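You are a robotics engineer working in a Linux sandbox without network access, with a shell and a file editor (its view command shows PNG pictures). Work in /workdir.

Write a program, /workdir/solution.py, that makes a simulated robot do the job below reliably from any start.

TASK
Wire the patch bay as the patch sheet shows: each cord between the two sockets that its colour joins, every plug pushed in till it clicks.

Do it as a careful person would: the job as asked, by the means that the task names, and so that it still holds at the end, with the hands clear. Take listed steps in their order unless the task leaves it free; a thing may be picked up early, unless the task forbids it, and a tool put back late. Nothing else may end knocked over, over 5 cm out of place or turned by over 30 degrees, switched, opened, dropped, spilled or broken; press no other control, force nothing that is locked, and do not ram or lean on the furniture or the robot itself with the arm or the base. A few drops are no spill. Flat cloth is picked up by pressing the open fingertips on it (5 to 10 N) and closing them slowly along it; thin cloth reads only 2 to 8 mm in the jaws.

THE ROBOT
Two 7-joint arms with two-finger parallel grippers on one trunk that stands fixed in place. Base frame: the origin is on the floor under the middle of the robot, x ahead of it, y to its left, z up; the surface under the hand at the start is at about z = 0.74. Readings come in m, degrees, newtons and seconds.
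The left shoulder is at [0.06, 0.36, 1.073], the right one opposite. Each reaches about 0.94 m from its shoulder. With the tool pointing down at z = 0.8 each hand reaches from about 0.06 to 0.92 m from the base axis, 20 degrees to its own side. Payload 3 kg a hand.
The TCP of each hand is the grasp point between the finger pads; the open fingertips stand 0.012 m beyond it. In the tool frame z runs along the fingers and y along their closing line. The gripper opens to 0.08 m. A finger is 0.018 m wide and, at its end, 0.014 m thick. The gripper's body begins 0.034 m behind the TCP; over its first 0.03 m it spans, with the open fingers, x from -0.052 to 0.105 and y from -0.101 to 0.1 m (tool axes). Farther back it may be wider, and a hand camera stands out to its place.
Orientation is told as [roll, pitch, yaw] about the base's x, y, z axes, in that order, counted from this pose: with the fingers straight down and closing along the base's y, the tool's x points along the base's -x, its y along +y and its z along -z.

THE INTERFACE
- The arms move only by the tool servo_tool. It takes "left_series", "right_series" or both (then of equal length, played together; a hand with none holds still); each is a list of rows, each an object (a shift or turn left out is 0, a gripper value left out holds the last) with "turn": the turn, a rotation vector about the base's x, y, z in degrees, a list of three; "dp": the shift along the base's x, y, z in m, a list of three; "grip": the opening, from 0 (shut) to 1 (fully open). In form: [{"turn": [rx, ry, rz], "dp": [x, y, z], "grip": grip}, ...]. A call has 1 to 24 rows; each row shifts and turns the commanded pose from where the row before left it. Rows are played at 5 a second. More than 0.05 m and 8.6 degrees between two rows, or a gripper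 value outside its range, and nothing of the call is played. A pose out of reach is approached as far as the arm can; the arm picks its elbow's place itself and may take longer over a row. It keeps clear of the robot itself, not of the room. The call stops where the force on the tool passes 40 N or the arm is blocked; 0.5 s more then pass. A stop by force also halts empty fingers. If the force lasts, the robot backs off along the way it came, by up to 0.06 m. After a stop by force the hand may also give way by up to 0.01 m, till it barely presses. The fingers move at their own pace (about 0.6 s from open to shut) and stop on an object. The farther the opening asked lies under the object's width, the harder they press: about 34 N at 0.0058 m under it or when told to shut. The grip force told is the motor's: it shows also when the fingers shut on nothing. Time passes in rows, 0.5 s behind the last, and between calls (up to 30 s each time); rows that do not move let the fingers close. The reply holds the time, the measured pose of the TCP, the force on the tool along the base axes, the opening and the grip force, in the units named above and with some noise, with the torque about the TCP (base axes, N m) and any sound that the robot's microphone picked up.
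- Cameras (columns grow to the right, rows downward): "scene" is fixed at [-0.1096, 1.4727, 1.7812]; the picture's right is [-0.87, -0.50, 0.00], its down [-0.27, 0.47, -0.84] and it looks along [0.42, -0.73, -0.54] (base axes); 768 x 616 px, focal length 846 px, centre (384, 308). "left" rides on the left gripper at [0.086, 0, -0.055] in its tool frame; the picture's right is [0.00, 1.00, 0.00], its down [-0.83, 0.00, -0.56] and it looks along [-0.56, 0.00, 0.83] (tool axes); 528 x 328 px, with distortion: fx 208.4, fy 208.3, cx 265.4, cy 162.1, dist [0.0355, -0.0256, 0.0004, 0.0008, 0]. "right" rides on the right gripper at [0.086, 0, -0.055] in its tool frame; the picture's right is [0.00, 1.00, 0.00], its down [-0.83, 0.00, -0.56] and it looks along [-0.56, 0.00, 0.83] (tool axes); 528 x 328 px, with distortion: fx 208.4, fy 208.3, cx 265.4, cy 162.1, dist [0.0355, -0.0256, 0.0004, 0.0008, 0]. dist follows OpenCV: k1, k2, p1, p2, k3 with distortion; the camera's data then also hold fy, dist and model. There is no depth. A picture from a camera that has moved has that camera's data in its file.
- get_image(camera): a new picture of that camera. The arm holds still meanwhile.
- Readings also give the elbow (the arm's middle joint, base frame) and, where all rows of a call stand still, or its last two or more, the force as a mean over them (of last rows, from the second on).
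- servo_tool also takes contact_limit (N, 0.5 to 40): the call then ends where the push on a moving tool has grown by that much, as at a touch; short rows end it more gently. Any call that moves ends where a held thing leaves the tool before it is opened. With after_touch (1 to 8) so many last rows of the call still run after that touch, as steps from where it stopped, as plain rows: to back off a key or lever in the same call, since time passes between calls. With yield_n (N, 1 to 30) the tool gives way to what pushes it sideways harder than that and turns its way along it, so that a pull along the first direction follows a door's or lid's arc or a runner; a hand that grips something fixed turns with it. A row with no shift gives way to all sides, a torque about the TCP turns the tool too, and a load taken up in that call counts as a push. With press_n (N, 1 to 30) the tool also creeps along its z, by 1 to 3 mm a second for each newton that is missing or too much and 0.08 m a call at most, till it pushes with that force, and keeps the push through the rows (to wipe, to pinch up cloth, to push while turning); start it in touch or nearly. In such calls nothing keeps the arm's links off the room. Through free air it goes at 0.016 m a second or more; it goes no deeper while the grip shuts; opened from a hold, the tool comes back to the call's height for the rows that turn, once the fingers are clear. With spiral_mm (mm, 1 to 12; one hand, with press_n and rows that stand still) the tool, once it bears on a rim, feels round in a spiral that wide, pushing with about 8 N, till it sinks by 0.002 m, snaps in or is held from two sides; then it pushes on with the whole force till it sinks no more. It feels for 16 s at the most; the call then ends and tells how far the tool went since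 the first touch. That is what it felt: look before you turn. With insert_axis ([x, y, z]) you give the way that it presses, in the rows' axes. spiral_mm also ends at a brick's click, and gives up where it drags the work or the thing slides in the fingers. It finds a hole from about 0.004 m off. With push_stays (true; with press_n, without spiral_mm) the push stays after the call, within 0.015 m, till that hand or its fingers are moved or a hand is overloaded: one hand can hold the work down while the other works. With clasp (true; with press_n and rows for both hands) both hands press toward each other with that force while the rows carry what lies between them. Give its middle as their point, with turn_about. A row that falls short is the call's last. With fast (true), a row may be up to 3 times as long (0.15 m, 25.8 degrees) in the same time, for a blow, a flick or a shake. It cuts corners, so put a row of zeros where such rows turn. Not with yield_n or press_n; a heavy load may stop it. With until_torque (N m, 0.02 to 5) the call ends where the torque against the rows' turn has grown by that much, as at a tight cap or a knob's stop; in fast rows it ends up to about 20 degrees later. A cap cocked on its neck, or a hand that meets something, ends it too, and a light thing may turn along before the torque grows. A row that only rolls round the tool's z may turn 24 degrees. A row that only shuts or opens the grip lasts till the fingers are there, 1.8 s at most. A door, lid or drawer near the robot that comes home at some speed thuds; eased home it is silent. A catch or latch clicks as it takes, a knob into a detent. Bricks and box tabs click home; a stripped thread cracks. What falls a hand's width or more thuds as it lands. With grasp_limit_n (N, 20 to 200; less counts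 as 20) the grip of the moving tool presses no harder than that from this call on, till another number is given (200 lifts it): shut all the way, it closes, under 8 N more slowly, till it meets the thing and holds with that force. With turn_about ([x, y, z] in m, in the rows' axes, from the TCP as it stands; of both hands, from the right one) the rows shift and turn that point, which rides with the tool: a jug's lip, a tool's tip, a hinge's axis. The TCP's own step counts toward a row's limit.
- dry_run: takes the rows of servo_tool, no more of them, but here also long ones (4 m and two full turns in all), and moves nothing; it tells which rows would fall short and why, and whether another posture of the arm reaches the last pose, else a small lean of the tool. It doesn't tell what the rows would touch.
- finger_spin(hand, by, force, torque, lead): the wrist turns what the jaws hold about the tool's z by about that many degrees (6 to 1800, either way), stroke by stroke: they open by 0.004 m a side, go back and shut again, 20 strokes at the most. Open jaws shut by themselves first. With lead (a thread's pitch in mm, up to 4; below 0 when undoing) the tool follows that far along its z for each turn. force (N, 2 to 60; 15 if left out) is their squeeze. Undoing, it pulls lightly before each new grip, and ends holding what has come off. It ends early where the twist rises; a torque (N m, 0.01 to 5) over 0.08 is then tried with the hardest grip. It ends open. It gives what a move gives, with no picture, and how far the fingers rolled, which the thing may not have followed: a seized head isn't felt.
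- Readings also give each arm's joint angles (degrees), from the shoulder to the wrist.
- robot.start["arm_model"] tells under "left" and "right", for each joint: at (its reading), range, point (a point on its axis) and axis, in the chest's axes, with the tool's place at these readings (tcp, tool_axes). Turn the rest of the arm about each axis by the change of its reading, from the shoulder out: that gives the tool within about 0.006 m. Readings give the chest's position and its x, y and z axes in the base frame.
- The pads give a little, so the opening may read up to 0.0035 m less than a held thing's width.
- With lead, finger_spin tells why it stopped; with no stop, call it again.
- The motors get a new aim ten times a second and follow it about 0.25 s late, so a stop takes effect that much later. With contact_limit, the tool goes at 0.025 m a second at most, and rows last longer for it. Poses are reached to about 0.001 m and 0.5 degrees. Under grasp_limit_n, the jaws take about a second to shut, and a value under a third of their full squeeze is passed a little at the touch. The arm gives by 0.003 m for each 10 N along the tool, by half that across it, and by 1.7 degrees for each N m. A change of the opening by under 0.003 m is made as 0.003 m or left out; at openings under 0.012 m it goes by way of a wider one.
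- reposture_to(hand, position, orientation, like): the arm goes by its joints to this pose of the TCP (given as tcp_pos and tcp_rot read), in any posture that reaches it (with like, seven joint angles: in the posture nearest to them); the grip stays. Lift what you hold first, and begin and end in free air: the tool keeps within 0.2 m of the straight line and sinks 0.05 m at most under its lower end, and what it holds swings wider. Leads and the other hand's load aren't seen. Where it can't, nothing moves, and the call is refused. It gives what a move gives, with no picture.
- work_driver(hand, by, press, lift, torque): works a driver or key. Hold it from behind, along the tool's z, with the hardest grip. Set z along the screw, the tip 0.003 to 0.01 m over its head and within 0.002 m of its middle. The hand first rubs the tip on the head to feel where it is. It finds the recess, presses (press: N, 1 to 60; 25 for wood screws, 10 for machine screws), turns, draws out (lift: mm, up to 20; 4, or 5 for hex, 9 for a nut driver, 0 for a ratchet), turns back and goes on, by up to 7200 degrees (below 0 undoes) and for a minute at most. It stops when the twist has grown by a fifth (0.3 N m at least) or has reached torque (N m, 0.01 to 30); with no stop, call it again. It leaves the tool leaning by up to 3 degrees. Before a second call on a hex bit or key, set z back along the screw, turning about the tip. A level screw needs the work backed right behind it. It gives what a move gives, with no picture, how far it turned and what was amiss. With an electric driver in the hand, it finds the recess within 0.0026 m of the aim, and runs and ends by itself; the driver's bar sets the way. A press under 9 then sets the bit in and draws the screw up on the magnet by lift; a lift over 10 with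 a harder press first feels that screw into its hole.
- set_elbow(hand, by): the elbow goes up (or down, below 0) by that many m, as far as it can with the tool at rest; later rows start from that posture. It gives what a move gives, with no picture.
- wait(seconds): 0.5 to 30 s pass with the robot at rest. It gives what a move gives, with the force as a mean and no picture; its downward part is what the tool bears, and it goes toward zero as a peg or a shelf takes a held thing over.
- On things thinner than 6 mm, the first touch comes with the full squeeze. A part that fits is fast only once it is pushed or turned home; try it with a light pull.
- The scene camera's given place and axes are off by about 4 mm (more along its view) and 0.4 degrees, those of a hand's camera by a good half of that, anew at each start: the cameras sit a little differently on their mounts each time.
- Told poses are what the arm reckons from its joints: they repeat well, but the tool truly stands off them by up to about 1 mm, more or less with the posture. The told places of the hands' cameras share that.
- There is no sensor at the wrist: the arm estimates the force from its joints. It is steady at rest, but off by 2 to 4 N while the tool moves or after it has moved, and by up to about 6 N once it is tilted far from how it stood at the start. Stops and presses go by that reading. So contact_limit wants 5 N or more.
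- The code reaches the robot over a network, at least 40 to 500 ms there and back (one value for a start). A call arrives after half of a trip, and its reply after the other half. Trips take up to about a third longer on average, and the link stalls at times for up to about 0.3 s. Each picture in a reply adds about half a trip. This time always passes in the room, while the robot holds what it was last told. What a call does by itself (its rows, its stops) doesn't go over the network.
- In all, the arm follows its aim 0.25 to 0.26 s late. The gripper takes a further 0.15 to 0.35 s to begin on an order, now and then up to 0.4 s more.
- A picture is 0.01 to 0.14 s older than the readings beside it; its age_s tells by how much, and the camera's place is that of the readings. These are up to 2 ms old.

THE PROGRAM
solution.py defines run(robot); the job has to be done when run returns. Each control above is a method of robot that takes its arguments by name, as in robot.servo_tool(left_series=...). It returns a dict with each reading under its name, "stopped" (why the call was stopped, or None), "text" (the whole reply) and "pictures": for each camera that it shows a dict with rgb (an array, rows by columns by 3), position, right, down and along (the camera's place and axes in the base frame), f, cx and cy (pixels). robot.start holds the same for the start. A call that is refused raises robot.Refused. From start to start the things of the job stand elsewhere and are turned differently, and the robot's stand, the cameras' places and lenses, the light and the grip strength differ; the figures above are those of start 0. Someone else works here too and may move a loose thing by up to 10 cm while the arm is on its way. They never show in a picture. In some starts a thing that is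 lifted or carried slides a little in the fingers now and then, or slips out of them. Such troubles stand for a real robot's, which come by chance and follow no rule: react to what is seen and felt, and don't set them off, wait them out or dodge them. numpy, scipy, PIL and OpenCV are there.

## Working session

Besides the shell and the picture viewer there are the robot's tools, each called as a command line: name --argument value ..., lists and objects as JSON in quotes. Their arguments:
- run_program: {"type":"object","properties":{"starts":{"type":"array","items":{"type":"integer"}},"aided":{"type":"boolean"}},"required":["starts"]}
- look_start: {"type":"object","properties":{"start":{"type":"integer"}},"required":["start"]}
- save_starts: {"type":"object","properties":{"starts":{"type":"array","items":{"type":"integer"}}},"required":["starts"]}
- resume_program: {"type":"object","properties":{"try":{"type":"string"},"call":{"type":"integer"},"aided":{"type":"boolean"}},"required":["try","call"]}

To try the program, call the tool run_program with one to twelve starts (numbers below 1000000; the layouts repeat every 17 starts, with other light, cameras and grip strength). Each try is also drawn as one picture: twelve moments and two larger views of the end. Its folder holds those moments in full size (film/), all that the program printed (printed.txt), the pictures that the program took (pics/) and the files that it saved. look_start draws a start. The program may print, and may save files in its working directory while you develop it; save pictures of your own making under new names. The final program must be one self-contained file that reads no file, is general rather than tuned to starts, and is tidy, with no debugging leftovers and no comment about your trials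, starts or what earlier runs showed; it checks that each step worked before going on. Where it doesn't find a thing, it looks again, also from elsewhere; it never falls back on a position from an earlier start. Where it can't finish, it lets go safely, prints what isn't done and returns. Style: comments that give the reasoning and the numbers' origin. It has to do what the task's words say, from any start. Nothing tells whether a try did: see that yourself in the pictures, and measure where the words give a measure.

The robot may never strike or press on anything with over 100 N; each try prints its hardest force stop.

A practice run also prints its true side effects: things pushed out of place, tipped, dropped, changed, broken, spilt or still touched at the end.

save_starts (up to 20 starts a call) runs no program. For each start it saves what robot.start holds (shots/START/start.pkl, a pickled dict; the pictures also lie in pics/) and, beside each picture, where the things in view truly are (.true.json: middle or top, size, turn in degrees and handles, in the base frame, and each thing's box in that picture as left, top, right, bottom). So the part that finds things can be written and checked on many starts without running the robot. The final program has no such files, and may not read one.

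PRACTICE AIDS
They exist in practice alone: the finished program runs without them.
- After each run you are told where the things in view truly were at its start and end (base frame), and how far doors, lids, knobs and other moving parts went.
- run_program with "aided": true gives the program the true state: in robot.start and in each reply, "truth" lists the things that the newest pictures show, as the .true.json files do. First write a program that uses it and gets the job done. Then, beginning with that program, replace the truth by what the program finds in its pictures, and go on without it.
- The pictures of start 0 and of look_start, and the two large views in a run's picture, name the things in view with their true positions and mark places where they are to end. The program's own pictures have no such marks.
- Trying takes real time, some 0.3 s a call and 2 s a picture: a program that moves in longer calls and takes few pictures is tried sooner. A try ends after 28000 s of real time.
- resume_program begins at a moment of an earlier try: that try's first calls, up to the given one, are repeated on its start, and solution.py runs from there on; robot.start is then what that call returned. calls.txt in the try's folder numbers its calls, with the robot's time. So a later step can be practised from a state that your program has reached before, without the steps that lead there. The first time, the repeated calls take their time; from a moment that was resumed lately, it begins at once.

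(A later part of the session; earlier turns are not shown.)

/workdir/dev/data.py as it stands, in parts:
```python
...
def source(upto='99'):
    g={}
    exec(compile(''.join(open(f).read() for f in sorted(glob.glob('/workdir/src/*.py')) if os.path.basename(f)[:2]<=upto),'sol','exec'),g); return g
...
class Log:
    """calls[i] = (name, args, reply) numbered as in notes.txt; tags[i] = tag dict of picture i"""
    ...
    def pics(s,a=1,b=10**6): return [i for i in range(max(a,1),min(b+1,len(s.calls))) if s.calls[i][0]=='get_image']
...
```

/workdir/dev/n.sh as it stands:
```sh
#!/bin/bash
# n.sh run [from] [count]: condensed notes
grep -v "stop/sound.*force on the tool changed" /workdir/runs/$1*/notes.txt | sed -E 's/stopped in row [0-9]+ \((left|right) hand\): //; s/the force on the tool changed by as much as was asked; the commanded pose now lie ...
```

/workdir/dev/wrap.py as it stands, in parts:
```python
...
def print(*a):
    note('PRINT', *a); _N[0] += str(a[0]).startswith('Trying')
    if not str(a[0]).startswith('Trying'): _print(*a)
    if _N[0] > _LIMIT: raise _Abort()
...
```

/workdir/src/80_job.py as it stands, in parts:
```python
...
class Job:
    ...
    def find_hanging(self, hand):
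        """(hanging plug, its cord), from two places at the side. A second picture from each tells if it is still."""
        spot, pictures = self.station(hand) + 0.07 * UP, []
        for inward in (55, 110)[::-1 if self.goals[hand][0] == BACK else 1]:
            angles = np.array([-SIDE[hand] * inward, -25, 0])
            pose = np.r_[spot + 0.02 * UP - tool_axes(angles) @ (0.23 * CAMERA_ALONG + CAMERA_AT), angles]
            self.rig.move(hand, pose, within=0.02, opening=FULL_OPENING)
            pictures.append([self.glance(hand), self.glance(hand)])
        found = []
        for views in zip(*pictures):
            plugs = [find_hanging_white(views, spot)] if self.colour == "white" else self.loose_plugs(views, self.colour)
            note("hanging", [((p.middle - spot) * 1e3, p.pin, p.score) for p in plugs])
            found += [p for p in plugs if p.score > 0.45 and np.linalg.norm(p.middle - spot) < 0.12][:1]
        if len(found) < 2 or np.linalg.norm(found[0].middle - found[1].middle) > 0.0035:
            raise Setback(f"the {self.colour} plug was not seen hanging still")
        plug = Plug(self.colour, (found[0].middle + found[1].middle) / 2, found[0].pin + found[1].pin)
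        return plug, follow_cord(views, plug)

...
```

run_program --starts '[17,18,19,20,21,22,23,24,25,26,27,28]' --aided true

```text
start 17: the program ran to its end; ended at 1158 s after 518 calls; force stops 0; side effects: none; picture: runs/017_start17/film.png
truly, at the start (base frame, m): green patch cord middle [0.548, 0.263, 0.744]; green cord plug middle [0.44, 0.234, 0.747], turned 58.0 degrees; green cord plug middle [0.463, 0.269, 0.747], turned 63.0 degrees; red patch cord middle [0.63, 0.46, 0.743]; red cord plug middle [0.514, 0.408, 0.747], turned -76.0 degrees; red cord plug middle [0.503, 0.448, 0.747], turned 105.0 degrees; white patch cord middle [0.813, 0.55, 0.743]; white cord plug middle [0.686, 0.532, 0.747], turned 90.0 degrees; white cord plug middle [0.687, 0.574, 0.747], turned -92.0 degrees; blue patch cord middle [0.606, -0.113, 0.744]; blue cord plug middle [0.493, -0.139, 0.747], turned -68.0 degrees; blue cord plug middle [0.477, -0.101, 0.747], turned 113.0 degrees; orange patch cord middle [0.604, -0.218, 0.743]; orange cord plug middle [0.487, -0.268, 0.747], turned -77.0 degrees; orange cord plug middle [0.477, -0.228, 0.747], turned 104.0 degrees; yellow patch cord middle [0.585, -0.418, 0.743]
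truly, at the end (base frame, m): green patch cord middle [0.706, 0.091, 0.82]; green cord plug middle [0.632, 0.036, 0.796], turned -51.0 degrees; green cord plug middle [0.688, 0.121, 0.796], turned -129.0 degrees; red patch cord middle [0.67, 0.204, 0.919]; red cord plug middle [0.632, 0.165, 0.796], turned 81.0 degrees; red cord plug middle [0.688, 0.251, 0.796], turned -121.0 degrees; white patch cord middle [0.665, 0.008, 0.916]; white cord plug middle [0.688, 0.036, 0.796], turned 153.0 degrees; white cord plug middle [0.632, -0.05, 0.796], turned 4.0 degrees; blue patch cord middle [0.659, 0.149, 0.906]; blue cord plug middle [0.632, 0.207, 0.796], turned -177.0 degrees; blue cord plug middle [0.688, 0.078, 0.796], turned -58.0 degrees; orange patch cord middle [0.696, 0.03, 0.904]; orange cord plug middle [0.688, -0.051, 0.796], turned 95.0 degrees; orange cord plug middle [0.632, 0.078, 0.796], turned -74.0 degrees; yellow patch cord middle [0.71, 0.235, 0.897]
All cords are wired.

start 18: the program ran to its end; ended at 1225 s after 526 calls; force stops 2, the hardest at 43 N; side effects: none; picture: runs/017_start18/film.png
truly, at the start (base frame, m): green patch cord middle [0.592, 0.328, 0.743]; green cord plug middle [0.476, 0.275, 0.747], turned 106.0 degrees; green cord plug middle [0.465, 0.316, 0.747], turned -76.0 degrees; red patch cord middle [0.773, 0.409, 0.743]; red cord plug middle [0.645, 0.417, 0.747], turned -104.0 degrees; red cord plug middle [0.655, 0.458, 0.747], turned 77.0 degrees; white patch cord middle [0.747, 0.565, 0.743]; white cord plug middle [0.621, 0.542, 0.747], turned 92.0 degrees; white cord plug middle [0.621, 0.584, 0.747], turned -90.0 degrees; blue patch cord middle [0.588, -0.091, 0.744]; blue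 cord plug middle [0.512, -0.072, 0.747], turned -66.0 degrees; blue cord plug middle [0.494, -0.034, 0.747], turned 115.0 degrees; orange patch cord middle [0.635, -0.228, 0.743]; orange cord plug middle [0.515, -0.179, 0.747], turned 56.0 degrees; orange cord plug middle [0.541, -0.144, 0.747], turned 63.0 degrees; yellow patch cord middle [0.668, -0.215, 0.746]
truly, at the end (base frame, m): green patch cord middle [0.683, 0.046, 0.908]; green cord plug middle [0.632, 0.035, 0.796], turned 31.0 degrees; green cord plug middle [0.688, 0.121, 0.796], turned -99.0 degrees; red patch cord middle [0.633, 0.216, 0.913]; red cord plug middle [0.688, 0.25, 0.796], turned -106.0 degrees; red cord plug middle [0.632, 0.164, 0.795], turned 70.0 degrees; white patch cord middle [0.713, -0.034, 0.85]; white cord plug middle [0.632, -0.051, 0.796], turned 23.0 degrees; white cord plug middle [0.688, 0.035, 0.796], turned 158.0 degrees; blue patch cord middle [0.669, 0.096, 0.867]; blue cord plug middle [0.632, 0.207, 0.796], turned 175.0 degrees; blue cord plug middle [0.688, 0.078, 0.796], turned -21.0 degrees; orange patch cord middle [0.686, 0.024, 0.91]; orange cord plug middle [0.688, -0.051, 0.796], turned 106.0 degrees; orange cord plug middle [0.632, 0.079, 0.796], turned -72.0 degrees; yellow patch cord middle [0.672, 0.216, 0.917]
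The green plug has come out again.
All cords are wired.

start 19: the program ran to its end; ended at 964 s after 499 calls; force stops 0; side effects: pb red b is still touched; picture: runs/017_start19/film.png
truly, at the start (base frame, m): green patch cord middle [0.558, 0.333, 0.745]; green cord plug middle [0.434, 0.291, 0.747], turned 100.0 degrees; green cord plug middle [0.435, 0.332, 0.747], turned 100.0 degrees; red patch cord middle [0.656, 0.411, 0.752]; red cord plug middle [0.53, 0.4, 0.747], turned -83.0 degrees; red cord plug middle [0.536, 0.443, 0.747], turned -107.0 degrees; white patch cord middle [0.516, 0.396, 0.745]; white cord plug middle [0.39, 0.413, 0.747], turned -105.0 degrees; white cord plug middle [0.402, 0.453, 0.747], turned -107.0 degrees; blue patch cord middle [0.51, -0.158, 0.743]; blue cord plug middle [0.384, -0.14, 0.747], turned -108.0 degrees; blue cord plug middle [0.396, -0.1, 0.747], turned 73.0 degrees; orange patch cord middle [0.604, -0.231, 0.743]; orange cord plug middle [0.493, -0.294, 0.747], turned -70.0 degrees; orange cord plug middle [0.478, -0.255, 0.747], turned 111.0 degrees; yellow patch cord middle [0.751, -0.37, 0.743]
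truly, at the end (base frame, m): green patch cord middle [0.592, 0.078, 0.864]; green cord plug middle [0.638, 0.071, 0.796], turned -100.0 degrees; green cord plug middle [0.582, -0.014, 0.796], turned 57.0 degrees; red patch cord middle [0.546, 0.368, 0.743]; red cord plug middle [0.436, 0.431, 0.747], turned -131.0 degrees; red cord plug middle [0.449, 0.448, 0.747], turned 61.0 degrees; white patch cord middle [0.613, -0.043, 0.916]; white cord plug middle [0.638, -0.015, 0.796], turned 144.0 degrees; white cord plug middle [0.582, -0.101, 0.796], turned 15.0 degrees; blue patch cord middle [0.643, 0.112, 0.827]; blue cord plug middle [0.638, 0.028, 0.796], turned 148.0 degrees; blue cord plug middle [0.582, 0.157, 0.796], turned -117.0 degrees; orange patch cord middle [0.604, -0.231, 0.743]; orange cord plug middle [0.493, -0.294, 0.747], turned -70.0 degrees; orange cord plug middle [0.478, -0.255, 0.747], turned 111.0 degrees; yellow patch cord middle [0.62, 0.164, 0.918]
aborted

start 20: the program ran to its end; ended at 1037 s after 584 calls; force stops 1, the hardest at 40 N; side effects: pb green cord is still touched; picture: runs/017_start20/film.png
truly, at the start (base frame, m): green patch cord middle [0.703, 0.161, 0.744]; green cord plug middle [0.579, 0.139, 0.747], turned -114.0 degrees; green cord plug middle [0.596, 0.178, 0.747], turned -114.0 degrees; red patch cord middle [0.69, 0.292, 0.743]; red cord plug middle [0.575, 0.237, 0.747], turned -74.0 degrees; red cord plug middle [0.563, 0.277, 0.747], turned 107.0 degrees; white patch cord middle [0.654, 0.388, 0.743]; white cord plug middle [0.528, 0.364, 0.747], turned 92.0 degrees; white cord plug middle [0.527, 0.406, 0.747], turned -89.0 degrees; blue patch cord middle [0.632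, -0.269, 0.743]; blue cord plug middle [0.523, -0.301, 0.747], turned -63.0 degrees; blue cord plug middle [0.504, -0.264, 0.747], turned 117.0 degrees; orange patch cord middle [0.768, -0.425, 0.743]; orange cord plug middle [0.64, -0.419, 0.747], turned -102.0 degrees; orange cord plug middle [0.649, -0.378, 0.747], turned 79.0 degrees; yellow patch cord middle [0.657, -0.422, 0.744]
truly, at the end (base frame, m): green patch cord middle [0.278, 0.538, 1.123]; green cord plug middle [0.268, 0.533, 0.934], turned -48.0 degrees; green cord plug middle [0.316, 0.582, 1.108], turned -63.0 degrees; red patch cord middle [0.69, 0.292, 0.743]; red cord plug middle [0.575, 0.237, 0.747], turned -74.0 degrees; red cord plug middle [0.563, 0.277, 0.747], turned 107.0 degrees; white patch cord middle [0.654, 0.388, 0.743]; white cord plug middle [0.528, 0.364, 0.747], turned 92.0 degrees; white cord plug middle [0.527, 0.406, 0.747], turned -89.0 degrees; blue patch cord middle [0.632, -0.269, 0.743]; blue cord plug middle [0.523, -0.301, 0.747], turned -63.0 degrees; blue cord plug middle [0.504, -0.264, 0.747], turned 117.0 degrees; orange patch cord middle [0.768, -0.425, 0.743]; orange cord plug middle [0.64, -0.419, 0.747], turned -102.0 degrees; orange cord plug middle [0.649, -0.378, 0.747], turned 79.0 degrees; yellow patch cord middle [0.657, -0.422, 0.744]
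aborted

start 21: the program ran to its end; ended at 1638 s after 697 calls; force stops 0; side effects: pb orange b is still touched; picture: runs/017_start21/film.png
truly, at the start (base frame, m): green patch cord middle [0.56, 0.218, 0.745]; green cord plug middle [0.455, 0.142, 0.747], turned -72.0 degrees; green cord plug middle [0.442, 0.182, 0.747], turned -73.0 degrees; red patch cord middle [0.582, 0.274, 0.743]; red cord plug middle [0.457, 0.303, 0.747], turned -114.0 degrees; red cord plug middle [0.474, 0.342, 0.747], turned 68.0 degrees; white patch cord middle [0.557, 0.501, 0.743]; white cord plug middle [0.456, 0.423, 0.747], turned 119.0 degrees; white cord plug middle [0.436, 0.46, 0.747], turned -63.0 degrees; blue patch cord middle [0.551, -0.217, 0.743]; blue cord plug middle [0.432, -0.232, 0.747], turned -79.0 degrees; blue cord plug middle [0.424, -0.191, 0.747], turned 101.0 degrees; orange patch cord middle [0.573, -0.319, 0.743]; orange cord plug middle [0.451, -0.355, 0.747], turned -83.0 degrees; orange cord plug middle [0.446, -0.313, 0.747], turned 98.0 degrees; yellow patch cord middle [0.568, -0.485, 0.743]
truly, at the end (base frame, m): green patch cord middle [0.586, -0.005, 0.904]; green cord plug middle [0.638, 0.021, 0.796], turned -159.0 degrees; green cord plug middle [0.582, -0.065, 0.796], turned -19.0 degrees; red patch cord middle [0.573, 0.149, 0.893]; red cord plug middle [0.638, 0.15, 0.796], turned 147.0 degrees; red cord plug middle [0.582, 0.065, 0.796], turned 83.0 degrees; white patch cord middle [0.645, -0.099, 0.882]; white cord plug middle [0.638, -0.065, 0.796], turned 147.0 degrees; white cord plug middle [0.582, -0.151, 0.796], turned -161.0 degrees; blue patch cord middle [0.565, 0.03, 0.892]; blue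 cord plug middle [0.582, 0.107, 0.796], turned -52.0 degrees; blue cord plug middle [0.638, -0.022, 0.796], turned 173.0 degrees; orange patch cord middle [0.387, 0.025, 1.007]; orange cord plug middle [0.401, 0.021, 0.793], turned -113.0 degrees; orange cord plug middle [0.319, 0.037, 1.164], turned -92.0 degrees; yellow patch cord middle [0.616, 0.109, 0.917]
aborted

start 22: the program ran to its end; ended at 904 s after 462 calls; force stops 0; side effects: none; picture: runs/017_start22/film.png
truly, at the start (base frame, m): green patch cord middle [0.627, 0.272, 0.743]; green cord plug middle [0.503, 0.24, 0.747], turned 96.0 degrees; green cord plug middle [0.499, 0.282, 0.747], turned -85.0 degrees; red patch cord middle [0.69, 0.328, 0.743]; red cord plug middle [0.562, 0.326, 0.747], turned -99.0 degrees; red cord plug middle [0.568, 0.367, 0.747], turned 82.0 degrees; white patch cord middle [0.582, 0.409, 0.743]; white cord plug middle [0.466, 0.351, 0.747], turned 96.0 degrees; white cord plug middle [0.462, 0.393, 0.747], turned -84.0 degrees; blue patch cord middle [0.561, -0.221, 0.744]; blue cord plug middle [0.437, -0.252, 0.747], turned 95.0 degrees; blue cord plug middle [0.434, -0.21, 0.747], turned 95.0 degrees; orange patch cord middle [0.625, -0.304, 0.743]; orange cord plug middle [0.508, -0.355, 0.747], turned -76.0 degrees; orange cord plug middle [0.498, -0.314, 0.747], turned 105.0 degrees; yellow patch cord middle [0.597, -0.404, 0.743]
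truly, at the end (base frame, m): green patch cord middle [0.652, -0.018, 0.919]; green cord plug middle [0.688, 0.021, 0.796], turned -102.0 degrees; green cord plug middle [0.632, -0.065, 0.796], turned 62.0 degrees; red patch cord middle [0.622, 0.13, 0.903]; red cord plug middle [0.688, 0.151, 0.796], turned -106.0 degrees; red cord plug middle [0.632, 0.064, 0.796], turned 56.0 degrees; white patch cord middle [0.655, -0.122, 0.914]; white cord plug middle [0.688, -0.065, 0.796], turned 150.0 degrees; white cord plug middle [0.632, -0.15, 0.796], turned 26.0 degrees; blue patch cord middle [0.702, 0.071, 0.889]; blue cord plug middle [0.688, -0.022, 0.796], turned 164.0 degrees; blue cord plug middle [0.632, 0.107, 0.796], turned 34.0 degrees; orange patch cord middle [0.66, -0.08, 0.916]; orange cord plug middle [0.688, -0.151, 0.796], turned 125.0 degrees; orange cord plug middle [0.632, -0.022, 0.796], turned -51.0 degrees; yellow patch cord middle [0.676, 0.137, 0.919]
All cords are wired.

start 23: the program ran to its end; ended at 1632 s after 755 calls; force stops 0; side effects: none; picture: runs/017_start23/film.png
truly, at the start (base frame, m): green patch cord middle [0.536, 0.275, 0.743]; green cord plug middle [0.431, 0.207, 0.747], turned 118.0 degrees; green cord plug middle [0.411, 0.244, 0.747], turned -63.0 degrees; red patch cord middle [0.732, 0.34, 0.743]; red cord plug middle [0.605, 0.327, 0.747], turned -94.0 degrees; red cord plug middle [0.608, 0.369, 0.747], turned 87.0 degrees; white patch cord middle [0.567, 0.421, 0.743]; white cord plug middle [0.464, 0.346, 0.747], turned 117.0 degrees; white cord plug middle [0.445, 0.383, 0.747], turned -64.0 degrees; blue patch cord middle [0.499, -0.164, 0.743]; blue cord plug middle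 [0.405, -0.157, 0.747], turned -68.0 degrees; blue cord plug middle [0.389, -0.118, 0.747], turned 112.0 degrees; orange patch cord middle [0.59, -0.401, 0.743]; orange cord plug middle [0.466, -0.371, 0.747], turned -114.0 degrees; orange cord plug middle [0.482, -0.332, 0.747], turned 67.0 degrees; yellow patch cord middle [0.723, -0.461, 0.743]
truly, at the end (base frame, m): green patch cord middle [0.663, -0.009, 0.856]; green cord plug middle [0.582, -0.064, 0.796], turned -25.0 degrees; green cord plug middle [0.638, 0.021, 0.796], turned -157.0 degrees; red patch cord middle [0.653, 0.083, 0.898]; red cord plug middle [0.582, 0.064, 0.796], turned 102.0 degrees; red cord plug middle [0.638, 0.15, 0.796], turned -103.0 degrees; white patch cord middle [0.66, -0.131, 0.833]; white cord plug middle [0.582, -0.151, 0.796], turned 1.0 degrees; white cord plug middle [0.638, -0.065, 0.796], turned 163.0 degrees; blue patch cord middle [0.65, 0.055, 0.846]; blue cord plug middle [0.638, -0.022, 0.796], turned 142.0 degrees; blue cord plug middle [0.582, 0.108, 0.796], turned 158.0 degrees; orange patch cord middle [0.66, -0.061, 0.883]; orange cord plug middle [0.638, -0.151, 0.796], turned 97.0 degrees; orange cord plug middle [0.582, -0.021, 0.796], turned -74.0 degrees; yellow patch cord middle [0.621, 0.116, 0.918]
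All cords are wired.

start 24: the program ran to its end; ended at 676 s after 340 calls; force stops 0; side effects: pb blue a is still touched; picture: runs/017_start24/film.png
truly, at the start (base frame, m): green patch cord middle [0.663, 0.37, 0.743]; green cord plug middle [0.537, 0.348, 0.747], turned 6.0 degrees; green cord plug middle [0.537, 0.389, 0.748], turned -96.0 degrees; red patch cord middle [0.54, 0.352, 0.744]; red cord plug middle [0.416, 0.383, 0.747], turned -113.0 degrees; red cord plug middle [0.432, 0.422, 0.747], turned -113.0 degrees; white patch cord middle [0.581, 0.559, 0.743]; white cord plug middle [0.457, 0.527, 0.747], turned 96.0 degrees; white cord plug middle [0.454, 0.569, 0.747], turned -86.0 degrees; blue patch cord middle [0.672, -0.19, 0.743]; blue cord plug middle [0.545, -0.188, 0.747], turned 85.0 degrees; blue cord plug middle [0.551, -0.147, 0.747], turned 78.0 degrees; orange patch cord middle [0.712, -0.262, 0.743]; orange cord plug middle [0.582, -0.269, 0.747], turned 91.0 degrees; orange cord plug middle [0.591, -0.234, 0.747], turned -96.0 degrees; yellow patch cord middle [0.516, -0.277, 0.743]
truly, at the end (base frame, m): green patch cord middle [0.66, 0.05, 0.849]; green cord plug middle [0.582, 0.035, 0.796], turned 86.0 degrees; green cord plug middle [0.638, 0.121, 0.796], turned 146.0 degrees; red patch cord middle [0.536, 0.381, 0.743]; red cord plug middle [0.411, 0.377, 0.747], turned 82.0 degrees; red cord plug middle [0.41, 0.399, 0.747], turned 92.0 degrees; white patch cord middle [0.581, 0.559, 0.743]; white cord plug middle [0.457, 0.527, 0.747], turned 96.0 degrees; white cord plug middle [0.454, 0.569, 0.747], turned -86.0 degrees; blue patch cord middle [0.397, 0.065, 1.015]; blue cord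 plug middle [0.338, 0.129, 1.161], turned -81.0 degrees; blue cord plug middle [0.401, 0.08, 0.801], turned 174.0 degrees; orange patch cord middle [0.712, -0.261, 0.743]; yellow cord plug middle [0.398, -0.259, 0.747], turned -94.0 degrees; yellow cord plug middle [0.4, -0.218, 0.747], turned 86.0 degrees
aborted

start 25: the program ran to its end; ended at 1637 s after 644 calls; force stops 1, the hardest at 40 N; side effects: pb red a is still touched; picture: runs/017_start25/film.png
truly, at the start (base frame, m): green patch cord middle [0.675, 0.143, 0.743]; green cord plug middle [0.552, 0.106, 0.747], turned 98.0 degrees; green cord plug middle [0.547, 0.148, 0.747], turned -84.0 degrees; red patch cord middle [0.572, 0.177, 0.743]; red cord plug middle [0.446, 0.149, 0.747], turned -95.0 degrees; red cord plug middle [0.449, 0.191, 0.747], turned 85.0 degrees; white patch cord middle [0.649, 0.365, 0.743]; white cord plug middle [0.538, 0.302, 0.747], turned 111.0 degrees; white cord plug middle [0.524, 0.341, 0.747], turned -71.0 degrees; blue patch cord middle [0.569, -0.27, 0.744]; blue cord plug middle [0.492, -0.271, 0.747], turned -53.0 degrees; blue cord plug middle [0.467, -0.238, 0.747], turned 127.0 degrees; orange patch cord middle [0.595, -0.398, 0.743]; orange cord plug middle [0.47, -0.424, 0.747], turned -88.0 degrees; orange cord plug middle [0.468, -0.382, 0.747], turned 93.0 degrees; yellow patch cord middle [0.605, -0.579, 0.743]
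truly, at the end (base frame, m): green patch cord middle [0.713, -0.125, 0.839]; green cord plug middle [0.632, -0.164, 0.796], turned 81.0 degrees; green cord plug middle [0.688, -0.079, 0.796], turned -129.0 degrees; red patch cord middle [0.515, -0.059, 0.986]; red cord plug middle [0.377, -0.087, 1.164], turned 80.0 degrees; red cord plug middle [0.631, -0.036, 0.8], turned -104.0 degrees; white patch cord middle [0.666, -0.194, 0.916]; white cord plug middle [0.688, -0.165, 0.796], turned 156.0 degrees; white cord plug middle [0.632, -0.251, 0.795], turned 18.0 degrees; blue patch cord middle [0.634, -0.06, 0.833]; blue cord plug middle [0.632, 0.007, 0.796], turned 35.0 degrees; blue cord plug middle [0.688, -0.122, 0.796], turned 92.0 degrees; orange patch cord middle [0.595, -0.398, 0.743]; orange cord plug middle [0.47, -0.424, 0.747], turned -88.0 degrees; orange cord plug middle [0.468, -0.382, 0.747], turned 93.0 degrees; yellow patch cord middle [0.665, 0.007, 0.916]
aborted

start 26: the program crashed; ended at 733 s after 356 calls; force stops 0; side effects: pb white a is still touched; picture: runs/017_start26/film.png
truly, at the start (base frame, m): green patch cord middle [0.563, 0.183, 0.743]; green cord plug middle [0.447, 0.132, 0.747], turned 106.0 degrees; green cord plug middle [0.437, 0.164, 0.747], turned -76.0 degrees; red patch cord middle [0.532, 0.214, 0.746]; red cord plug middle [0.4, 0.232, 0.747], turned -104.0 degrees; red cord plug middle [0.424, 0.274, 0.747], turned -106.0 degrees; white patch cord middle [0.546, 0.346, 0.743]; white cord plug middle [0.421, 0.319, 0.747], turned 93.0 degrees; white cord plug middle [0.419, 0.361, 0.747], turned -88.0 degrees; blue patch cord middle [0.566, -0.212, 0.776]; blue cord plug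 middle [0.463, -0.263, 0.747], turned 112.0 degrees; blue cord plug middle [0.447, -0.224, 0.747], turned 112.0 degrees; orange patch cord middle [0.752, -0.336, 0.743]; orange cord plug middle [0.626, -0.356, 0.747], turned -91.0 degrees; orange cord plug middle [0.626, -0.314, 0.747], turned 90.0 degrees; yellow patch cord middle [0.53, -0.531, 0.743]
truly, at the end (base frame, m): green patch cord middle [0.588, -0.04, 0.903]; green cord plug middle [0.638, -0.029, 0.796], turned -149.0 degrees; green cord plug middle [0.582, -0.115, 0.796], turned -24.0 degrees; red patch cord middle [0.537, 0.218, 0.743]; red cord plug middle [0.408, 0.233, 0.747], turned -106.0 degrees; red cord plug middle [0.424, 0.273, 0.747], turned 75.0 degrees; white patch cord middle [0.384, 0.006, 1.014]; white cord plug middle [0.335, 0.057, 1.162], turned 43.0 degrees; white cord plug middle [0.381, -0.007, 0.818], turned 69.0 degrees; blue patch cord middle [0.563, -0.047, 0.855]; blue cord plug middle [0.638, -0.072, 0.796], turned -73.0 degrees; blue cord plug middle [0.582, 0.057, 0.796], turned 147.0 degrees; orange patch cord middle [0.752, -0.336, 0.743]; orange cord plug middle [0.626, -0.356, 0.747], turned -91.0 degrees; orange cord plug middle [0.626, -0.314, 0.747], turned 90.0 degrees; yellow patch cord middle [0.53, -0.531, 0.743]
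Traceback (most recent call last):
  File "solution.py", line 1744, in run
    try: _run(_R[0])
         ~~~~^^^^^^^
  File "solution.py", line 1686, in run
    job.wire()
    ~~~~~~~~^^
  File "solution.py", line 1667, in wire
    self.advance()
    ~~~~~~~~~~~~^^
  File "solution.py", line 1636, in advance
    return self.take_hanging() if self.hangings < 4 else self.let_go(*plans)
           ~~~~~~~~~~~~~~~~~^^
  File "solution.py", line 1462, in take_hanging
    grasp = plan_hanging_grasp(self.bare_room(), hand, rig.arms[hand], plug, cord, self.goals[hand][0], self.slants[hand])
  File "solution.py", line 975, in plan_hanging_grasp
    gaps = distances(local, hand_boxes(FULL_OPENING)[3:]).min(1).reshape(shape).min(1)
numpy.exceptions.AxisError: axis 1 is out of bounds for array of dimension 1

start 27: the program ran to its end; ended at 1538 s after 710 calls; force stops 0; side effects: pb red b is still touched; picture: runs/017_start27/film.png
truly, at the start (base frame, m): green patch cord middle [0.552, 0.133, 0.743]; green cord plug middle [0.438, 0.073, 0.747], turned -100.0 degrees; green cord plug middle [0.437, 0.115, 0.747], turned -89.0 degrees; red patch cord middle [0.792, 0.329, 0.743]; red cord plug middle [0.669, 0.295, 0.747], turned -84.0 degrees; red cord plug middle [0.665, 0.336, 0.747], turned 97.0 degrees; white patch cord middle [0.696, 0.401, 0.743]; white cord plug middle [0.568, 0.401, 0.747], turned 81.0 degrees; white cord plug middle [0.575, 0.442, 0.747], turned -100.0 degrees; blue patch cord middle [0.693, -0.324, 0.744]; blue cord plug middle [0.561, -0.323, 0.747], turned 83.0 degrees; blue cord plug middle [0.577, -0.284, 0.747], turned 84.0 degrees; orange patch cord middle [0.716, -0.375, 0.744]; orange cord plug middle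 [0.597, -0.424, 0.747], turned 104.0 degrees; orange cord plug middle [0.59, -0.385, 0.747], turned 101.0 degrees; yellow patch cord middle [0.556, -0.372, 0.743]
truly, at the end (base frame, m): green patch cord middle [0.646, -0.02, 0.838]; green cord plug middle [0.688, -0.029, 0.796], turned 142.0 degrees; green cord plug middle [0.632, -0.114, 0.796], turned -22.0 degrees; red patch cord middle [0.598, 0.015, 1.013]; red cord plug middle [0.632, 0.014, 0.801], turned 59.0 degrees; red cord plug middle [0.6, 0.005, 1.159], turned 86.0 degrees; white patch cord middle [0.691, -0.187, 0.903]; blue patch cord middle [0.622, -0.017, 0.824]; blue cord plug middle [0.688, -0.072, 0.796], turned -95.0 degrees; blue cord plug middle [0.632, 0.057, 0.796], turned -169.0 degrees; orange patch cord middle [0.592, -0.317, 0.744]; orange cord plug middle [0.535, -0.435, 0.747], turned -30.0 degrees; orange cord plug middle [0.527, -0.417, 0.747], turned -24.0 degrees; yellow patch cord middle [0.668, 0.062, 0.918]; yellow cord plug middle [0.632, 0.1, 0.796], turned -13.0 degrees; yellow cord plug middle [0.688, 0.057, 0.796], turned -150.0 degrees
aborted

start 28: the program ran to its end; ended at 1502 s after 625 calls; force stops 1, the hardest at 40 N; side effects: none; picture: runs/017_start28/film.png
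truly, at the start (base frame, m): green patch cord middle [0.702, 0.227, 0.743]; green cord plug middle [0.578, 0.195, 0.747], turned 96.0 degrees; green cord plug middle [0.575, 0.237, 0.747], turned -86.0 degrees; red patch cord middle [0.594, 0.305, 0.743]; red cord plug middle [0.478, 0.251, 0.747], turned -75.0 degrees; red cord plug middle [0.467, 0.291, 0.747], turned 106.0 degrees; white patch cord middle [0.639, 0.447, 0.743]; white cord plug middle [0.522, 0.395, 0.747], turned 105.0 degrees; white cord plug middle [0.512, 0.436, 0.747], turned -76.0 degrees; blue patch cord middle [0.56, -0.325, 0.743]; blue cord plug middle [0.431, -0.311, 0.747], turned -120.0 degrees; blue cord plug middle [0.452, -0.274, 0.747], turned 61.0 degrees; orange patch cord middle [0.628, -0.379, 0.743]; orange cord plug middle [0.502, -0.401, 0.747], turned -90.0 degrees; orange cord plug middle [0.502, -0.359, 0.747], turned 91.0 degrees; yellow patch cord middle [0.513, -0.433, 0.743]
truly, at the end (base frame, m): green patch cord middle [0.61, -0.074, 0.919]; green cord plug middle [0.582, -0.115, 0.796], turned 59.0 degrees; green cord plug middle [0.638, -0.029, 0.796], turned -108.0 degrees; red patch cord middle [0.584, 0.07, 0.913]; red cord plug middle [0.638, 0.1, 0.796], turned -102.0 degrees; red cord plug middle [0.582, 0.015, 0.796], turned 85.0 degrees; white patch cord middle [0.604, -0.101, 0.886]; white cord plug middle [0.638, -0.114, 0.796], turned 132.0 degrees; white cord plug middle [0.582, -0.2, 0.796], turned 24.0 degrees; blue patch cord middle [0.599, -0.044, 0.9]; blue cord plug middle [0.638, -0.072, 0.796], turned 123.0 degrees; blue cord plug middle [0.582, 0.057, 0.796], turned -39.0 degrees; orange patch cord middle [0.61, -0.134, 0.917];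 orange cord plug middle [0.638, -0.201, 0.796], turned 94.0 degrees; orange cord plug middle [0.582, -0.072, 0.796], turned -83.0 degrees; yellow patch cord middle [0.66, 0.075, 0.862]
All cords are wired.
```

```bash
cd /workdir; for s in 17 18 19 20 21 22 23 24 25 26 27 28; do echo "== $s $(tail -1 runs/017_start$s/notes.txt)"; grep PRINT runs/017_start$s/notes.txt | sed -E 's/PRINT (Trying again: )?//; s/ t[0-9]+//; s/; the commanded pose.*//; s/stopped in row [0-9]+ //; s/cord hangs in the hand.s way/WAY/; s/plug was not seen hanging still/STILL/; s/the //g' | cut -c1-90 | tr '\n' ' '; echo; done
```

```text
== 17 #518 t1158 real 2735 s
#55 left hand missed green plug. #157 blue STILL. #171 blue STILL. #185 blue STILL. #200 blue STILL. #518 All cords are wired. 
== 18 #526 t1225 real 2818 s
#191 The green plug has come out again. #195 left hand did not arrive (out of reach). #201 left hand did not arrive (out of reach). #207 left hand did not arrive (out of reach). #214 left hand did not arrive (out of reach). #526 All cords are wired. 
== 19 #499 t964 real 2240 s
#155 left hand missed blue plug. #341 fingers met something on their way to red plug. #357 fingers met something on their way to red plug. #373 fingers met something on their way to red plug. #389 fingers met something on their way to red plug. #404 fingers met something on their way to red plug. #417 fingers met something on their way to red plug. #430 fingers met something on their way to red plug. #444 fingers met something on their way to red plug. #459 fingers met something on their way to red plug. #472 fingers met something on their way to red plug. #485 fingers met something on their way to red plug. #499 fingers met something on their way to red plug. 
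== 20 #584 t1036 real 2647 s
#73 green STILL. #87 green STILL. #101 green STILL. #116 green STILL. #174 no loose green plug was found. #224 no loose green plug was found. #275 no loose green plug was found. #326 no loose green plug was found. #377 no loose green plug was found. #428 no loose green plug was found. #483 no loose green plug was found. #533 no loose green plug was found. #584 no loose green plug was found. 
== 21 #697 t1638 real 4217 s
#154 left hand missed blue plug. #247 right hand did not arrive ((right hand): held thing left tool #303 left hand missed white plug. #325 white STILL. #340 white STILL. #483 left hand did not arrive ((left hand): held thing left tool #564 right hand did not arrive ((right hand): held thing left tool #602 right hand missed orange plug. #616 orange WAY. #630 orange STILL. #670 right hand missed orange plug. #683 orange STILL. #697 orange WAY. 
== 22 #462 t904 real 2362 s
#312 red STILL. #386 orange STILL. #462 All cords are wired. 
== 23 #755 t1632 real 3984 s
#118 right hand missed blue plug. #161 right hand missed blue plug. #180 right hand missed blue plug. #239 left hand missed blue plug. #297 left hand missed blue plug. #358 left hand missed blue plug. #662 orange plug did not click. #694 right hand did not arrive ((left hand): held thing left tool #755 All cords are wired. 
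== 24 #340 t676 real 1735 s
#35 fingers met something on their way to green plug. #50 fingers met something on their way to green plug. #64 fingers met something on their way to green plug. #77 fingers met something on their way to green plug. #91 fingers met something on their way to green plug. #197 right hand did not arrive ((right hand): held thing left tool #214 right hand did not arrive ((right hand): held thing left tool #254 right hand did not arrive ((right hand): held thing left tool #265 blue WAY. #279 blue WAY. #294 blue WAY. #309 blue WAY. #340 blue WAY. 
== 25 #644 t1635 real 4024 s
#51 green STILL. #87 green STILL. #174 right hand missed blue plug. #198 right hand missed blue plug. #223 right hand missed blue plug. #246 right hand missed blue plug. #533 red plug slipped out of right hand. #553 red STILL. #568 red STILL. #582 red STILL. #597 red STILL. #631 red STILL. #644 red STILL. 
== 26 #356 t732 real 2225 s
#128 blue STILL. #243 left hand missed white plug. #263 white STILL. #277 white STILL. #291 white STILL. #305 white STILL. 
== 27 #710 t1538 real 3889 s
#137 right arm's joints would throw it off its way. #188 left hand missed blue plug. #290 right hand did not arrive ((left hand): held thing left tool #340 left hand missed white plug. #386 right hand missed white plug. #577 red plug slipped out of right hand. #599 red STILL. #614 red STILL. #628 red STILL. #643 red STILL. #668 red plug slipped out of right hand. #696 red STILL. #710 red STILL. 
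== 28 #625 t1502 real 3847 s
#296 right hand missed yellow plug. #308 left hand did not arrive ((left hand): force on tool passed its limit at 40 N (readin #329 yellow plug slipped out of left hand. #342 yellow WAY. #357 yellow STILL. #496 red plug did not click. #625 All cords are wired. 
```

```bash
cd /workdir && cat > dev/a1.py <<'E'
from data import *
import re
G=source(); globals().update({k:v for k,v in G.items() if not k.startswith('__')})
for run in sys.argv[1:]:
    L=Log(run); N=open(L.dir+'/notes.txt').read().split('\n')
    for j,l in enumerate(N):
        if 'not seen hanging still' in l:
            i=int(l.split()[0][1:]); colour=re.search(r'the (\w+) plug',l)[1]
            out=[]
            for p in L.pics(i-6,i):
                r=L.calls[p][2]; t=[t for t in r['truth'] if t['name']==colour+' cord plug' and t['centre'][2]<1.0]
                out.append(' '.join('(%d %d %d|%s)'%(*np.round(np.array(x['centre'])*1000),x.get('tilt')) for x in t) or '-')
            fits=[re.findall(r'\(\[([^\]]*)\], \[[^\]]*\], ([-\d.e]+)\)',x)[:1] for x in N[j-2:j]]
            print(run[-2:],i,colour,*out,[(np.round(np.array(f[0][0].split(),float)).astype(int).tolist(),f[0][1][:4]) if f else None for f in fits])
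E
python dev/a1.py 017_start{17,20,21,22,25,26,27,28} | cut -c1-220
```

```text
17 157 blue (477 47 978|16) (478 46 978|16) (477 48 978|16) (478 46 978|16) [None, None]
17 171 blue (493 63 979|16) (492 63 979|16) (492 63 979|16) (492 63 979|16) [None, None]
17 185 blue (497 81 978|16) (497 81 978|16) (497 81 978|16) (497 81 978|16) [None, None]
17 200 blue (479 48 978|16) (479 47 978|16) (479 47 978|16) (479 47 978|16) [None, None]
20 73 green (579 -35 924|19) (563 -46 925|17) (572 -37 924|19) (576 -38 924|19) [None, None]
20 87 green (547 -40 925|18) (547 -40 925|18) (547 -39 925|19) (547 -39 925|19) [None, None]
20 101 green (526 -26 925|18) (525 -26 925|19) (526 -26 925|19) (526 -26 925|19) [None, None]
20 116 green (570 -39 926|19) (570 -39 926|19) (570 -39 926|19) (570 -39 926|19) [None, None]
21 325 white (521 -34 807|15) (521 -34 807|15) (521 -34 807|15) (521 -34 807|15) [([60, -62, 39], '0.28'), ([61, -62, 38], '0.25')]
21 340 white (514 -3 808|15) (514 -3 808|15) (514 -3 808|15) (514 -3 808|15) [([60, -49, 44], '0.23'), ([55, -45, 50], '0.12')]
21 630 orange (407 22 795|11) (401 24 795|12) (402 23 795|12) (404 23 795|11) [([-2, -2, -11], '0.76'), ([-4, -9, -4], '0.79')]
21 683 orange (398 27 796|14) (398 26 796|14) (398 26 796|14) (398 26 796|14) [([-11, -5, -5], '0.73'), None]
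22 312 red (499 20 789|1) (505 26 788|1) (516 28 788|3) (518 29 788|3) [([2, 6, -22], '0.57'), ([3, 10, -24], '0.56')]
22 386 orange (489 -39 792|4) (487 -52 792|6) (506 -39 790|3) (506 -39 790|3) [([-9, -18, -21], '0.56'), ([-15, -32, -25], '0.52')]
25 51 green (459 -80 792|3) (461 -61 793|1) (455 -77 792|3) (454 -73 792|2) [([0, -2, -14], '0.78'), ([-7, 9, -9], '0.59')]
25 87 green (529 -38 797|6) (502 7 796|15) (543 -36 797|6) (500 -9 797|12) [([28, 2, -22], '0.61'), ([-10, 14, 2], '0.49')]
25 553 red (632 -35 796|1) (632 -35 796|1) (632 -35 796|1) (632 -35 796|1) [None, None]
25 568 red (632 -36 796|1) (632 -36 796|1) (632 -36 796|1) (632 -36 796|1) [None, None]
25 582 red (632 -36 796|1) (632 -36 796|1) (632 -36 796|1) (632 -36 796|1) [None, None]
25 597 red (632 -36 796|1) (632 -36 796|1) (632 -36 796|1) (632 -36 796|1) [None, None]
25 631 red (631 -36 799|3) (631 -36 799|3) (631 -36 799|3) (631 -36 799|3) [([171, 45, -3], '0.73'), ([171, 45, -3], '0.72')]
25 644 red (631 -36 800|2) (631 -36 800|2) (631 -36 800|2) (631 -36 800|2) [([170, 46, -1], '0.69'), ([170, 46, -1], '0.71')]
26 128 blue (378 9 788|15) (404 4 791|11) (372 6 789|16) (369 8 789|17) [([-33, 1, -11], '0.74'), None]
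26 263 white (546 -144 874|13) (545 -145 874|14) (546 -144 874|13) (546 -144 874|13) [([39, -58, 36], '0.13'), ([38, -60, 37], '0.14')]
26 277 white (581 -107 878|41) (581 -107 878|41) (581 -107 878|41) (581 -107 878|41) [([13, -82, 52], '0.04'), ([11, -82, 49], '0.04')]
26 291 white (578 -101 881|36) (578 -101 881|36) (578 -101 881|36) (578 -101 881|36) [([37, -51, 39], '0.06'), ([11, -87, 49], '0.04')]
26 305 white (542 -146 871|14) (542 -146 871|13) (542 -146 871|13) (542 -146 871|13) [([27, -48, 45], '0.07'), ([64, -88, 47], '0.11')]
27 599 red (631 15 800|1) (631 15 800|1) (631 15 800|1) (631 15 800|1) [None, None]
27 614 red (631 15 800|1) (631 15 800|1) (631 15 800|1) (631 15 800|1) [None, None]
27 628 red (631 15 800|1) (631 15 800|1) (631 15 800|1) (631 15 800|1) [None, None]
27 643 red (631 15 800|1) (631 15 800|1) (631 15 800|1) (631 15 800|1) [None, None]
27 696 red (632 14 801|0) (632 14 801|0) (632 14 801|0) (632 14 801|0) [None, None]
27 710 red (632 14 801|0) (632 14 801|0) (632 14 801|0) (632 14 801|0) [None, None]
28 357 yellow - - - - [([-24, -14, 59], '0.78'), ([-36, 42, 61], '0.66')]
```

```bash
cd /workdir && cat dev/lv.py; bash dev/n.sh 017_start17 120 40 "close|grip|straighten"; ls runs/017_start17 runs/017_start17/film | head -30
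```

```text
# lv.py run i,j,k|a-b cols [scale]
from data import *
L=Log(sys.argv[1]); idx=[]
for t in sys.argv[2].split(','):
    idx+=L.pics(*map(int,t.split('-'))) if '-' in t else [min(L.pics(),key=lambda i:abs(i-int(t)+0.1))]
k=float(sys.argv[4]) if len(sys.argv)>4 else 1; ims=[]
for i in idx:
    c,p=L.pic(i); im=p['rgb']
    if c=='scene':
        q=(np.array([float(os.environ.get("X",0.62)),L.reading(i)['left_tcp_pos'][1]*0+float(os.environ.get('Y',0)),float(os.environ.get("Z",0.85))])-p['position']); u=p['cx']+p['f']*q@p['right']/(q@p['along']); v=p['cy']+p['f']*q@p['down']/(q@p['along'])
        z=p['f']/(q@p['along'])*0.75/528
        im=cv2.warpAffine(im,np.array([[z,0,u-264*z],[0,z,v-164*z]]),(528,328),flags=cv2.WARP_INVERSE_MAP|cv2.INTER_CUBIC)
    im=np.clip(im*(135/np.percentile(im,60)),0,255).astype(np.uint8) if np.percentile(im,60)<110 and np.percentile(im,60)>60 else im
    im=cv2.resize(im,None,fx=k,fy=k,interpolation=cv2.INTER_CUBIC if k>1 else cv2.INTER_AREA)
    cv2.putText(im,f"{i} {c} {L.tags.get(i,{}).get('tag','')}",(5,18),0,0.6,(255,255,0),2); ims.append(im)
save('m',tile(ims,int(sys.argv[3])))
#124 t262   true taken [-1.0 -.200 -.100] 90 90
#134 t284 hanging (([26.9 -9.2 -5.2], [-.170 .110 -.979], .643))
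#134 t284 hanging (([26.7 -10.9 -5.8], [-.154 .255 -.954], .643))
#134 t284 take left [-166.7 70.3 -17.7] -74 .015 4.26
#140 t297   true round [.900 -.600 .400] 13 14
#142 t299   true taken [-.700 .100 -.700] 7 7
#145 t306   stop/sound the held thing left the tool None
#157 t331 hanging ()
#157 t331 hanging ()
#157 t331 PRINT Trying again: the blue plug was not seen hanging still.
#171 t369 hanging ()
#171 t369 hanging ()
#171 t369 PRINT Trying again: the blue plug was not seen hanging still.
#185 t405 hanging ()
#185 t405 hanging ()
#185 t405 PRINT Trying again: the blue plug was not seen hanging still.
#200 t444 hanging ()
#200 t444 hanging ()
#200 t444 PRINT Trying again: the blue plug was not seen hanging still.
#214 t475 pick blue (.748, .735) [.467 .175 .751] left [-180.1 -3.1 0] -74 .028 1.76
#221 t490   true taken [.100 -.500 1.6] 81 80
#232 t512 hanging (([-1.8 8.2 .236], [-.198 -.219 -.955], .822))
#232 t512 hanging (([-1.8 8.2 .337], [-.196 -.220 -.955], .843))
#232 t512 take right [-91.8 46.4 -21.1] -58 .019 2.24
#237 t526   true round [1.2 2.1 -.500] 17 17
#239 t528   true taken [.600 .700 .300] 17 17
#243 t540 plan blue (0, 4) right -60 -58 False 1.56
#244 t540   true hover [1.1 -.300 -.400] 1 0
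#247 t544 peck 0 .013 (2.4, -1.5, 11.2)
#248 t554 press 26 SANK [.000 -.001 -.012 2.5 1.6 2.5] snap
#254 t570 plan blue (1, 1) left -165 -74.3 False 2.19
#255 t570   true hover [.400 -.600 1.3] 1 0
#259 t577 peck 0 .011 (-2.5, 1.9, 5)
#260 t594 press 26 None [-.001 0 -.002 .200 .700 -.200] None
#264 t600   true taken [-3.6 -.200 1.4] 1 1
#265 t609 press 30 SANK [.000 -.001 -.010 -.400 1.6 -1.9] snap
#274 t625 pick white (.717, .714) [.696 .572 .747] left [-181.5 -24.0 0] -66 .028 2.6
#281 t640   true taken [2.2 -.100 -.100] 90 90
#293 t667 hanging (([-10.1 -4.6 -10.1], [-.027 0 -.999], .756))
#293 t667 hanging (([-9.3 -3.3 -11.1], [-.036 .004 -.999], .732))
runs/017_start17:
calls.txt
film
film.png
log.pkl
notes.txt
pics
printed.txt
solution.py

runs/017_start17/film:
00_0s.png
01_48s.png
02_102s.png
03_175s.png
04_259s.png
05_411s.png
06_571s.png
07_689s.png
08_795s.png
09_932s.png
10_1066s.png
11_1158s.png
```

```bash
cd /workdir && python dev/lv.py 017_start17 140,154,156,169,171,198 3 0.9 && cp v/m.png v/m1.png && python dev/lv.py 017_start20 44-75 4 0.7 && cp v/m.png v/m2.png; bash dev/n.sh 017_start20 0 22 "close|grip|straighten"; bash dev/n.sh 017_start17 100 6 "close|grip|straighten"
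```

```text
#30 t47 pick green (.816, .809) [.587 .135 .747] right [155.8 0 0] -90 .028 7.8
#39 t64   true taken [-2.3 .400 -1.0] 90 90
#50 t87 hanging (([-34.4 21.7 3.7], [.237 .058 -.969], .767))
#50 t87 hanging (([-34.6 21.8 3.9], [.240 .062 -.968], .758))
#50 t87 take left [24.1 43.1 10.3] -58 .021 3.81
#55 t99   true round [-.500 -16.8 10.4] 16 14
#57 t101   true taken [-.900 .600 9.0] 18 16
#59 t108   stop/sound the force on the tool passed its limit at 40 N (the readings are from after the stop) None
#73 t138 hanging ()
#73 t138 hanging ()
#73 t138 PRINT Trying again: the green plug was not seen hanging still.
#87 t173 hanging ()
#87 t173 hanging ()
#87 t173 PRINT Trying again: the green plug was not seen hanging still.
#101 t206 hanging ()
#101 t206 hanging ()
#101 t206 PRINT Trying again: the green plug was not seen hanging still.
#116 t244 hanging ()
#116 t244 hanging ()
#116 t244 PRINT Trying again: the green plug was not seen hanging still.
#174 t347 PRINT Trying again: no loose green plug was found.
#224 t434 PRINT Trying again: no loose green plug was found.
#100 t210   true hover [-2.8 .600 -.900] 1 0
#103 t214 peck 0 .026 (1, 1.8, 1.8)
#104 t223 press 9 SANK [.004 -.001 -.011 -4.1 1.1 -4.6] None
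#108 t229   true taken [-8.1 .400 .900] 2 0
#109 t233 press 26 SANK [-.000 0 -.020 .400 1.0 .600] snap
#118 t252 pick blue (.839, .83) [.485 -.098 .747] right [22.7 20.0 0] 70 .028 8.1
```

View /workdir/v/m1.png

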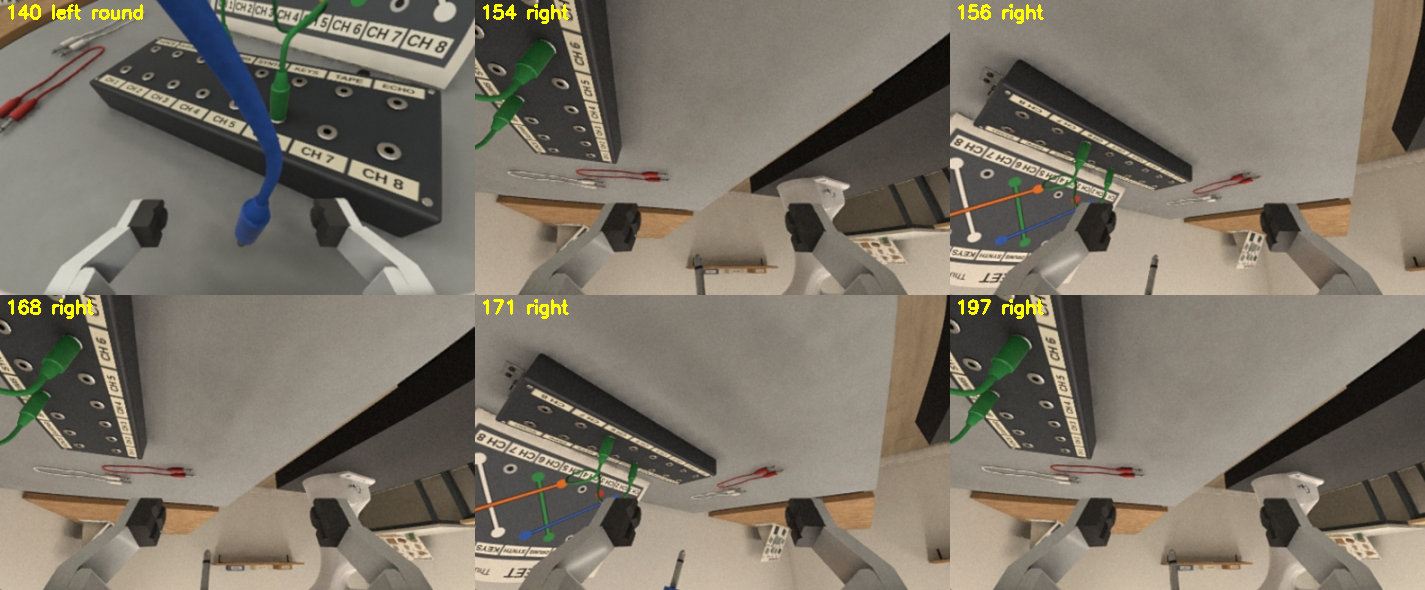

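View /workdir/runs/017_start17/film/05_411s.png

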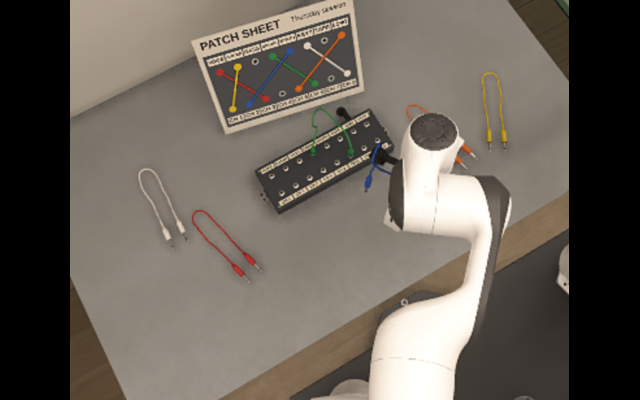

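```bash
cd /workdir && cat dev/t3.py; python dev/t3.py 017_start20 55 68 green | cut -c1-220
```

```text
# t3.py run a b colours
from data import *
L=Log(sys.argv[1])
for i in range(int(sys.argv[2]),int(sys.argv[3])+1):
    n,k,r=L.calls[i]; rd=L.reading(i)
    hs=[h for h in('left','right') if h+'_series' in k]
    t=[f"{t['name'][0]}{t['name'].split()[-1][0]}{np.round(np.array(t['centre'])*1000).astype(int)}{t.get('tilt','')}" for t in r.get('truth',[]) if t['name'].split()[0] in sys.argv[4].split(',')]
    print(i,n[:3],*[f"{h[0]}{np.round(np.array(rd[h+'_tcp_pos'])*1000).astype(int)} F{np.round(rd[h+'_wrist_force']).astype(int)}" for h in hs],*t,r.get('heard') or '')
55 get gc[ 478  -44 1012] gp[ 440 -103 1163]80 gp[471 -52 804]16 
56 ser l[482 -54 824] F[ 1 -3 -1] gc[ 480  -48 1011] gp[ 440 -103 1163]80 gp[473 -53 803]18 
57 get gc[ 480  -48 1011] gp[ 440 -103 1163]80 gp[473 -53 803]18 
58 ser l[519 100 930] F[ 1 -2 -1] r[ 519 -150  930] F[-2  1  1] gc[526 -10 988] gp[ 512 -150  922]70 gp[520 101 908]40 
59 ser r[ 521 -135  786] F[0 4 4] gc[520 -14 930] gp[ 522 -135  782]19 gp[516  96 893]35 
60 ser r[ 521 -136  786] F[1 0 0] gc[526  35 919] gp[561  80 759]60 gp[516  96 895]34 
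61 ser r[ 520 -137 1028] F[ 2 -1 -2] gc[525  58 916] gp[560 131 758]62 gp[516  96 895]34 
62 ser r[ 359 -549 1150] F[ 2  1 -2] gc[513  30 915] gp[530  61 754]70 gp[516  96 895]34 
63 rep gc[513  30 915] gp[530  61 754]70 gp[516  96 895]34 
64 ser l[ 597   70 1200] F[0 0 0] gc[ 578  -14 1149] gp[612 -16 959]26 gp[ 605   83 1181]71 
65 ser l[ 597   70 1110] F[ 0 -2  0] gc[ 576  -15 1059] gp[602 -21 868]24 gp[ 605   83 1091]71 
66 ser l[ 597   70 1167] F[ 1  0 -2] gc[ 563  -23 1115] gp[554 -49 922]16 gp[ 605   83 1148]71 
67 ser l[ 597   70 1170] F[ 2  0 -1] gc[ 564  -23 1118] gp[557 -50 925]16 gp[ 605   83 1151]71 
68 ser r[505 -73 934] F[-2 -1 -1] gc[ 569  -19 1118] gp[579 -33 925]21 gp[ 605   82 1151]71 
```

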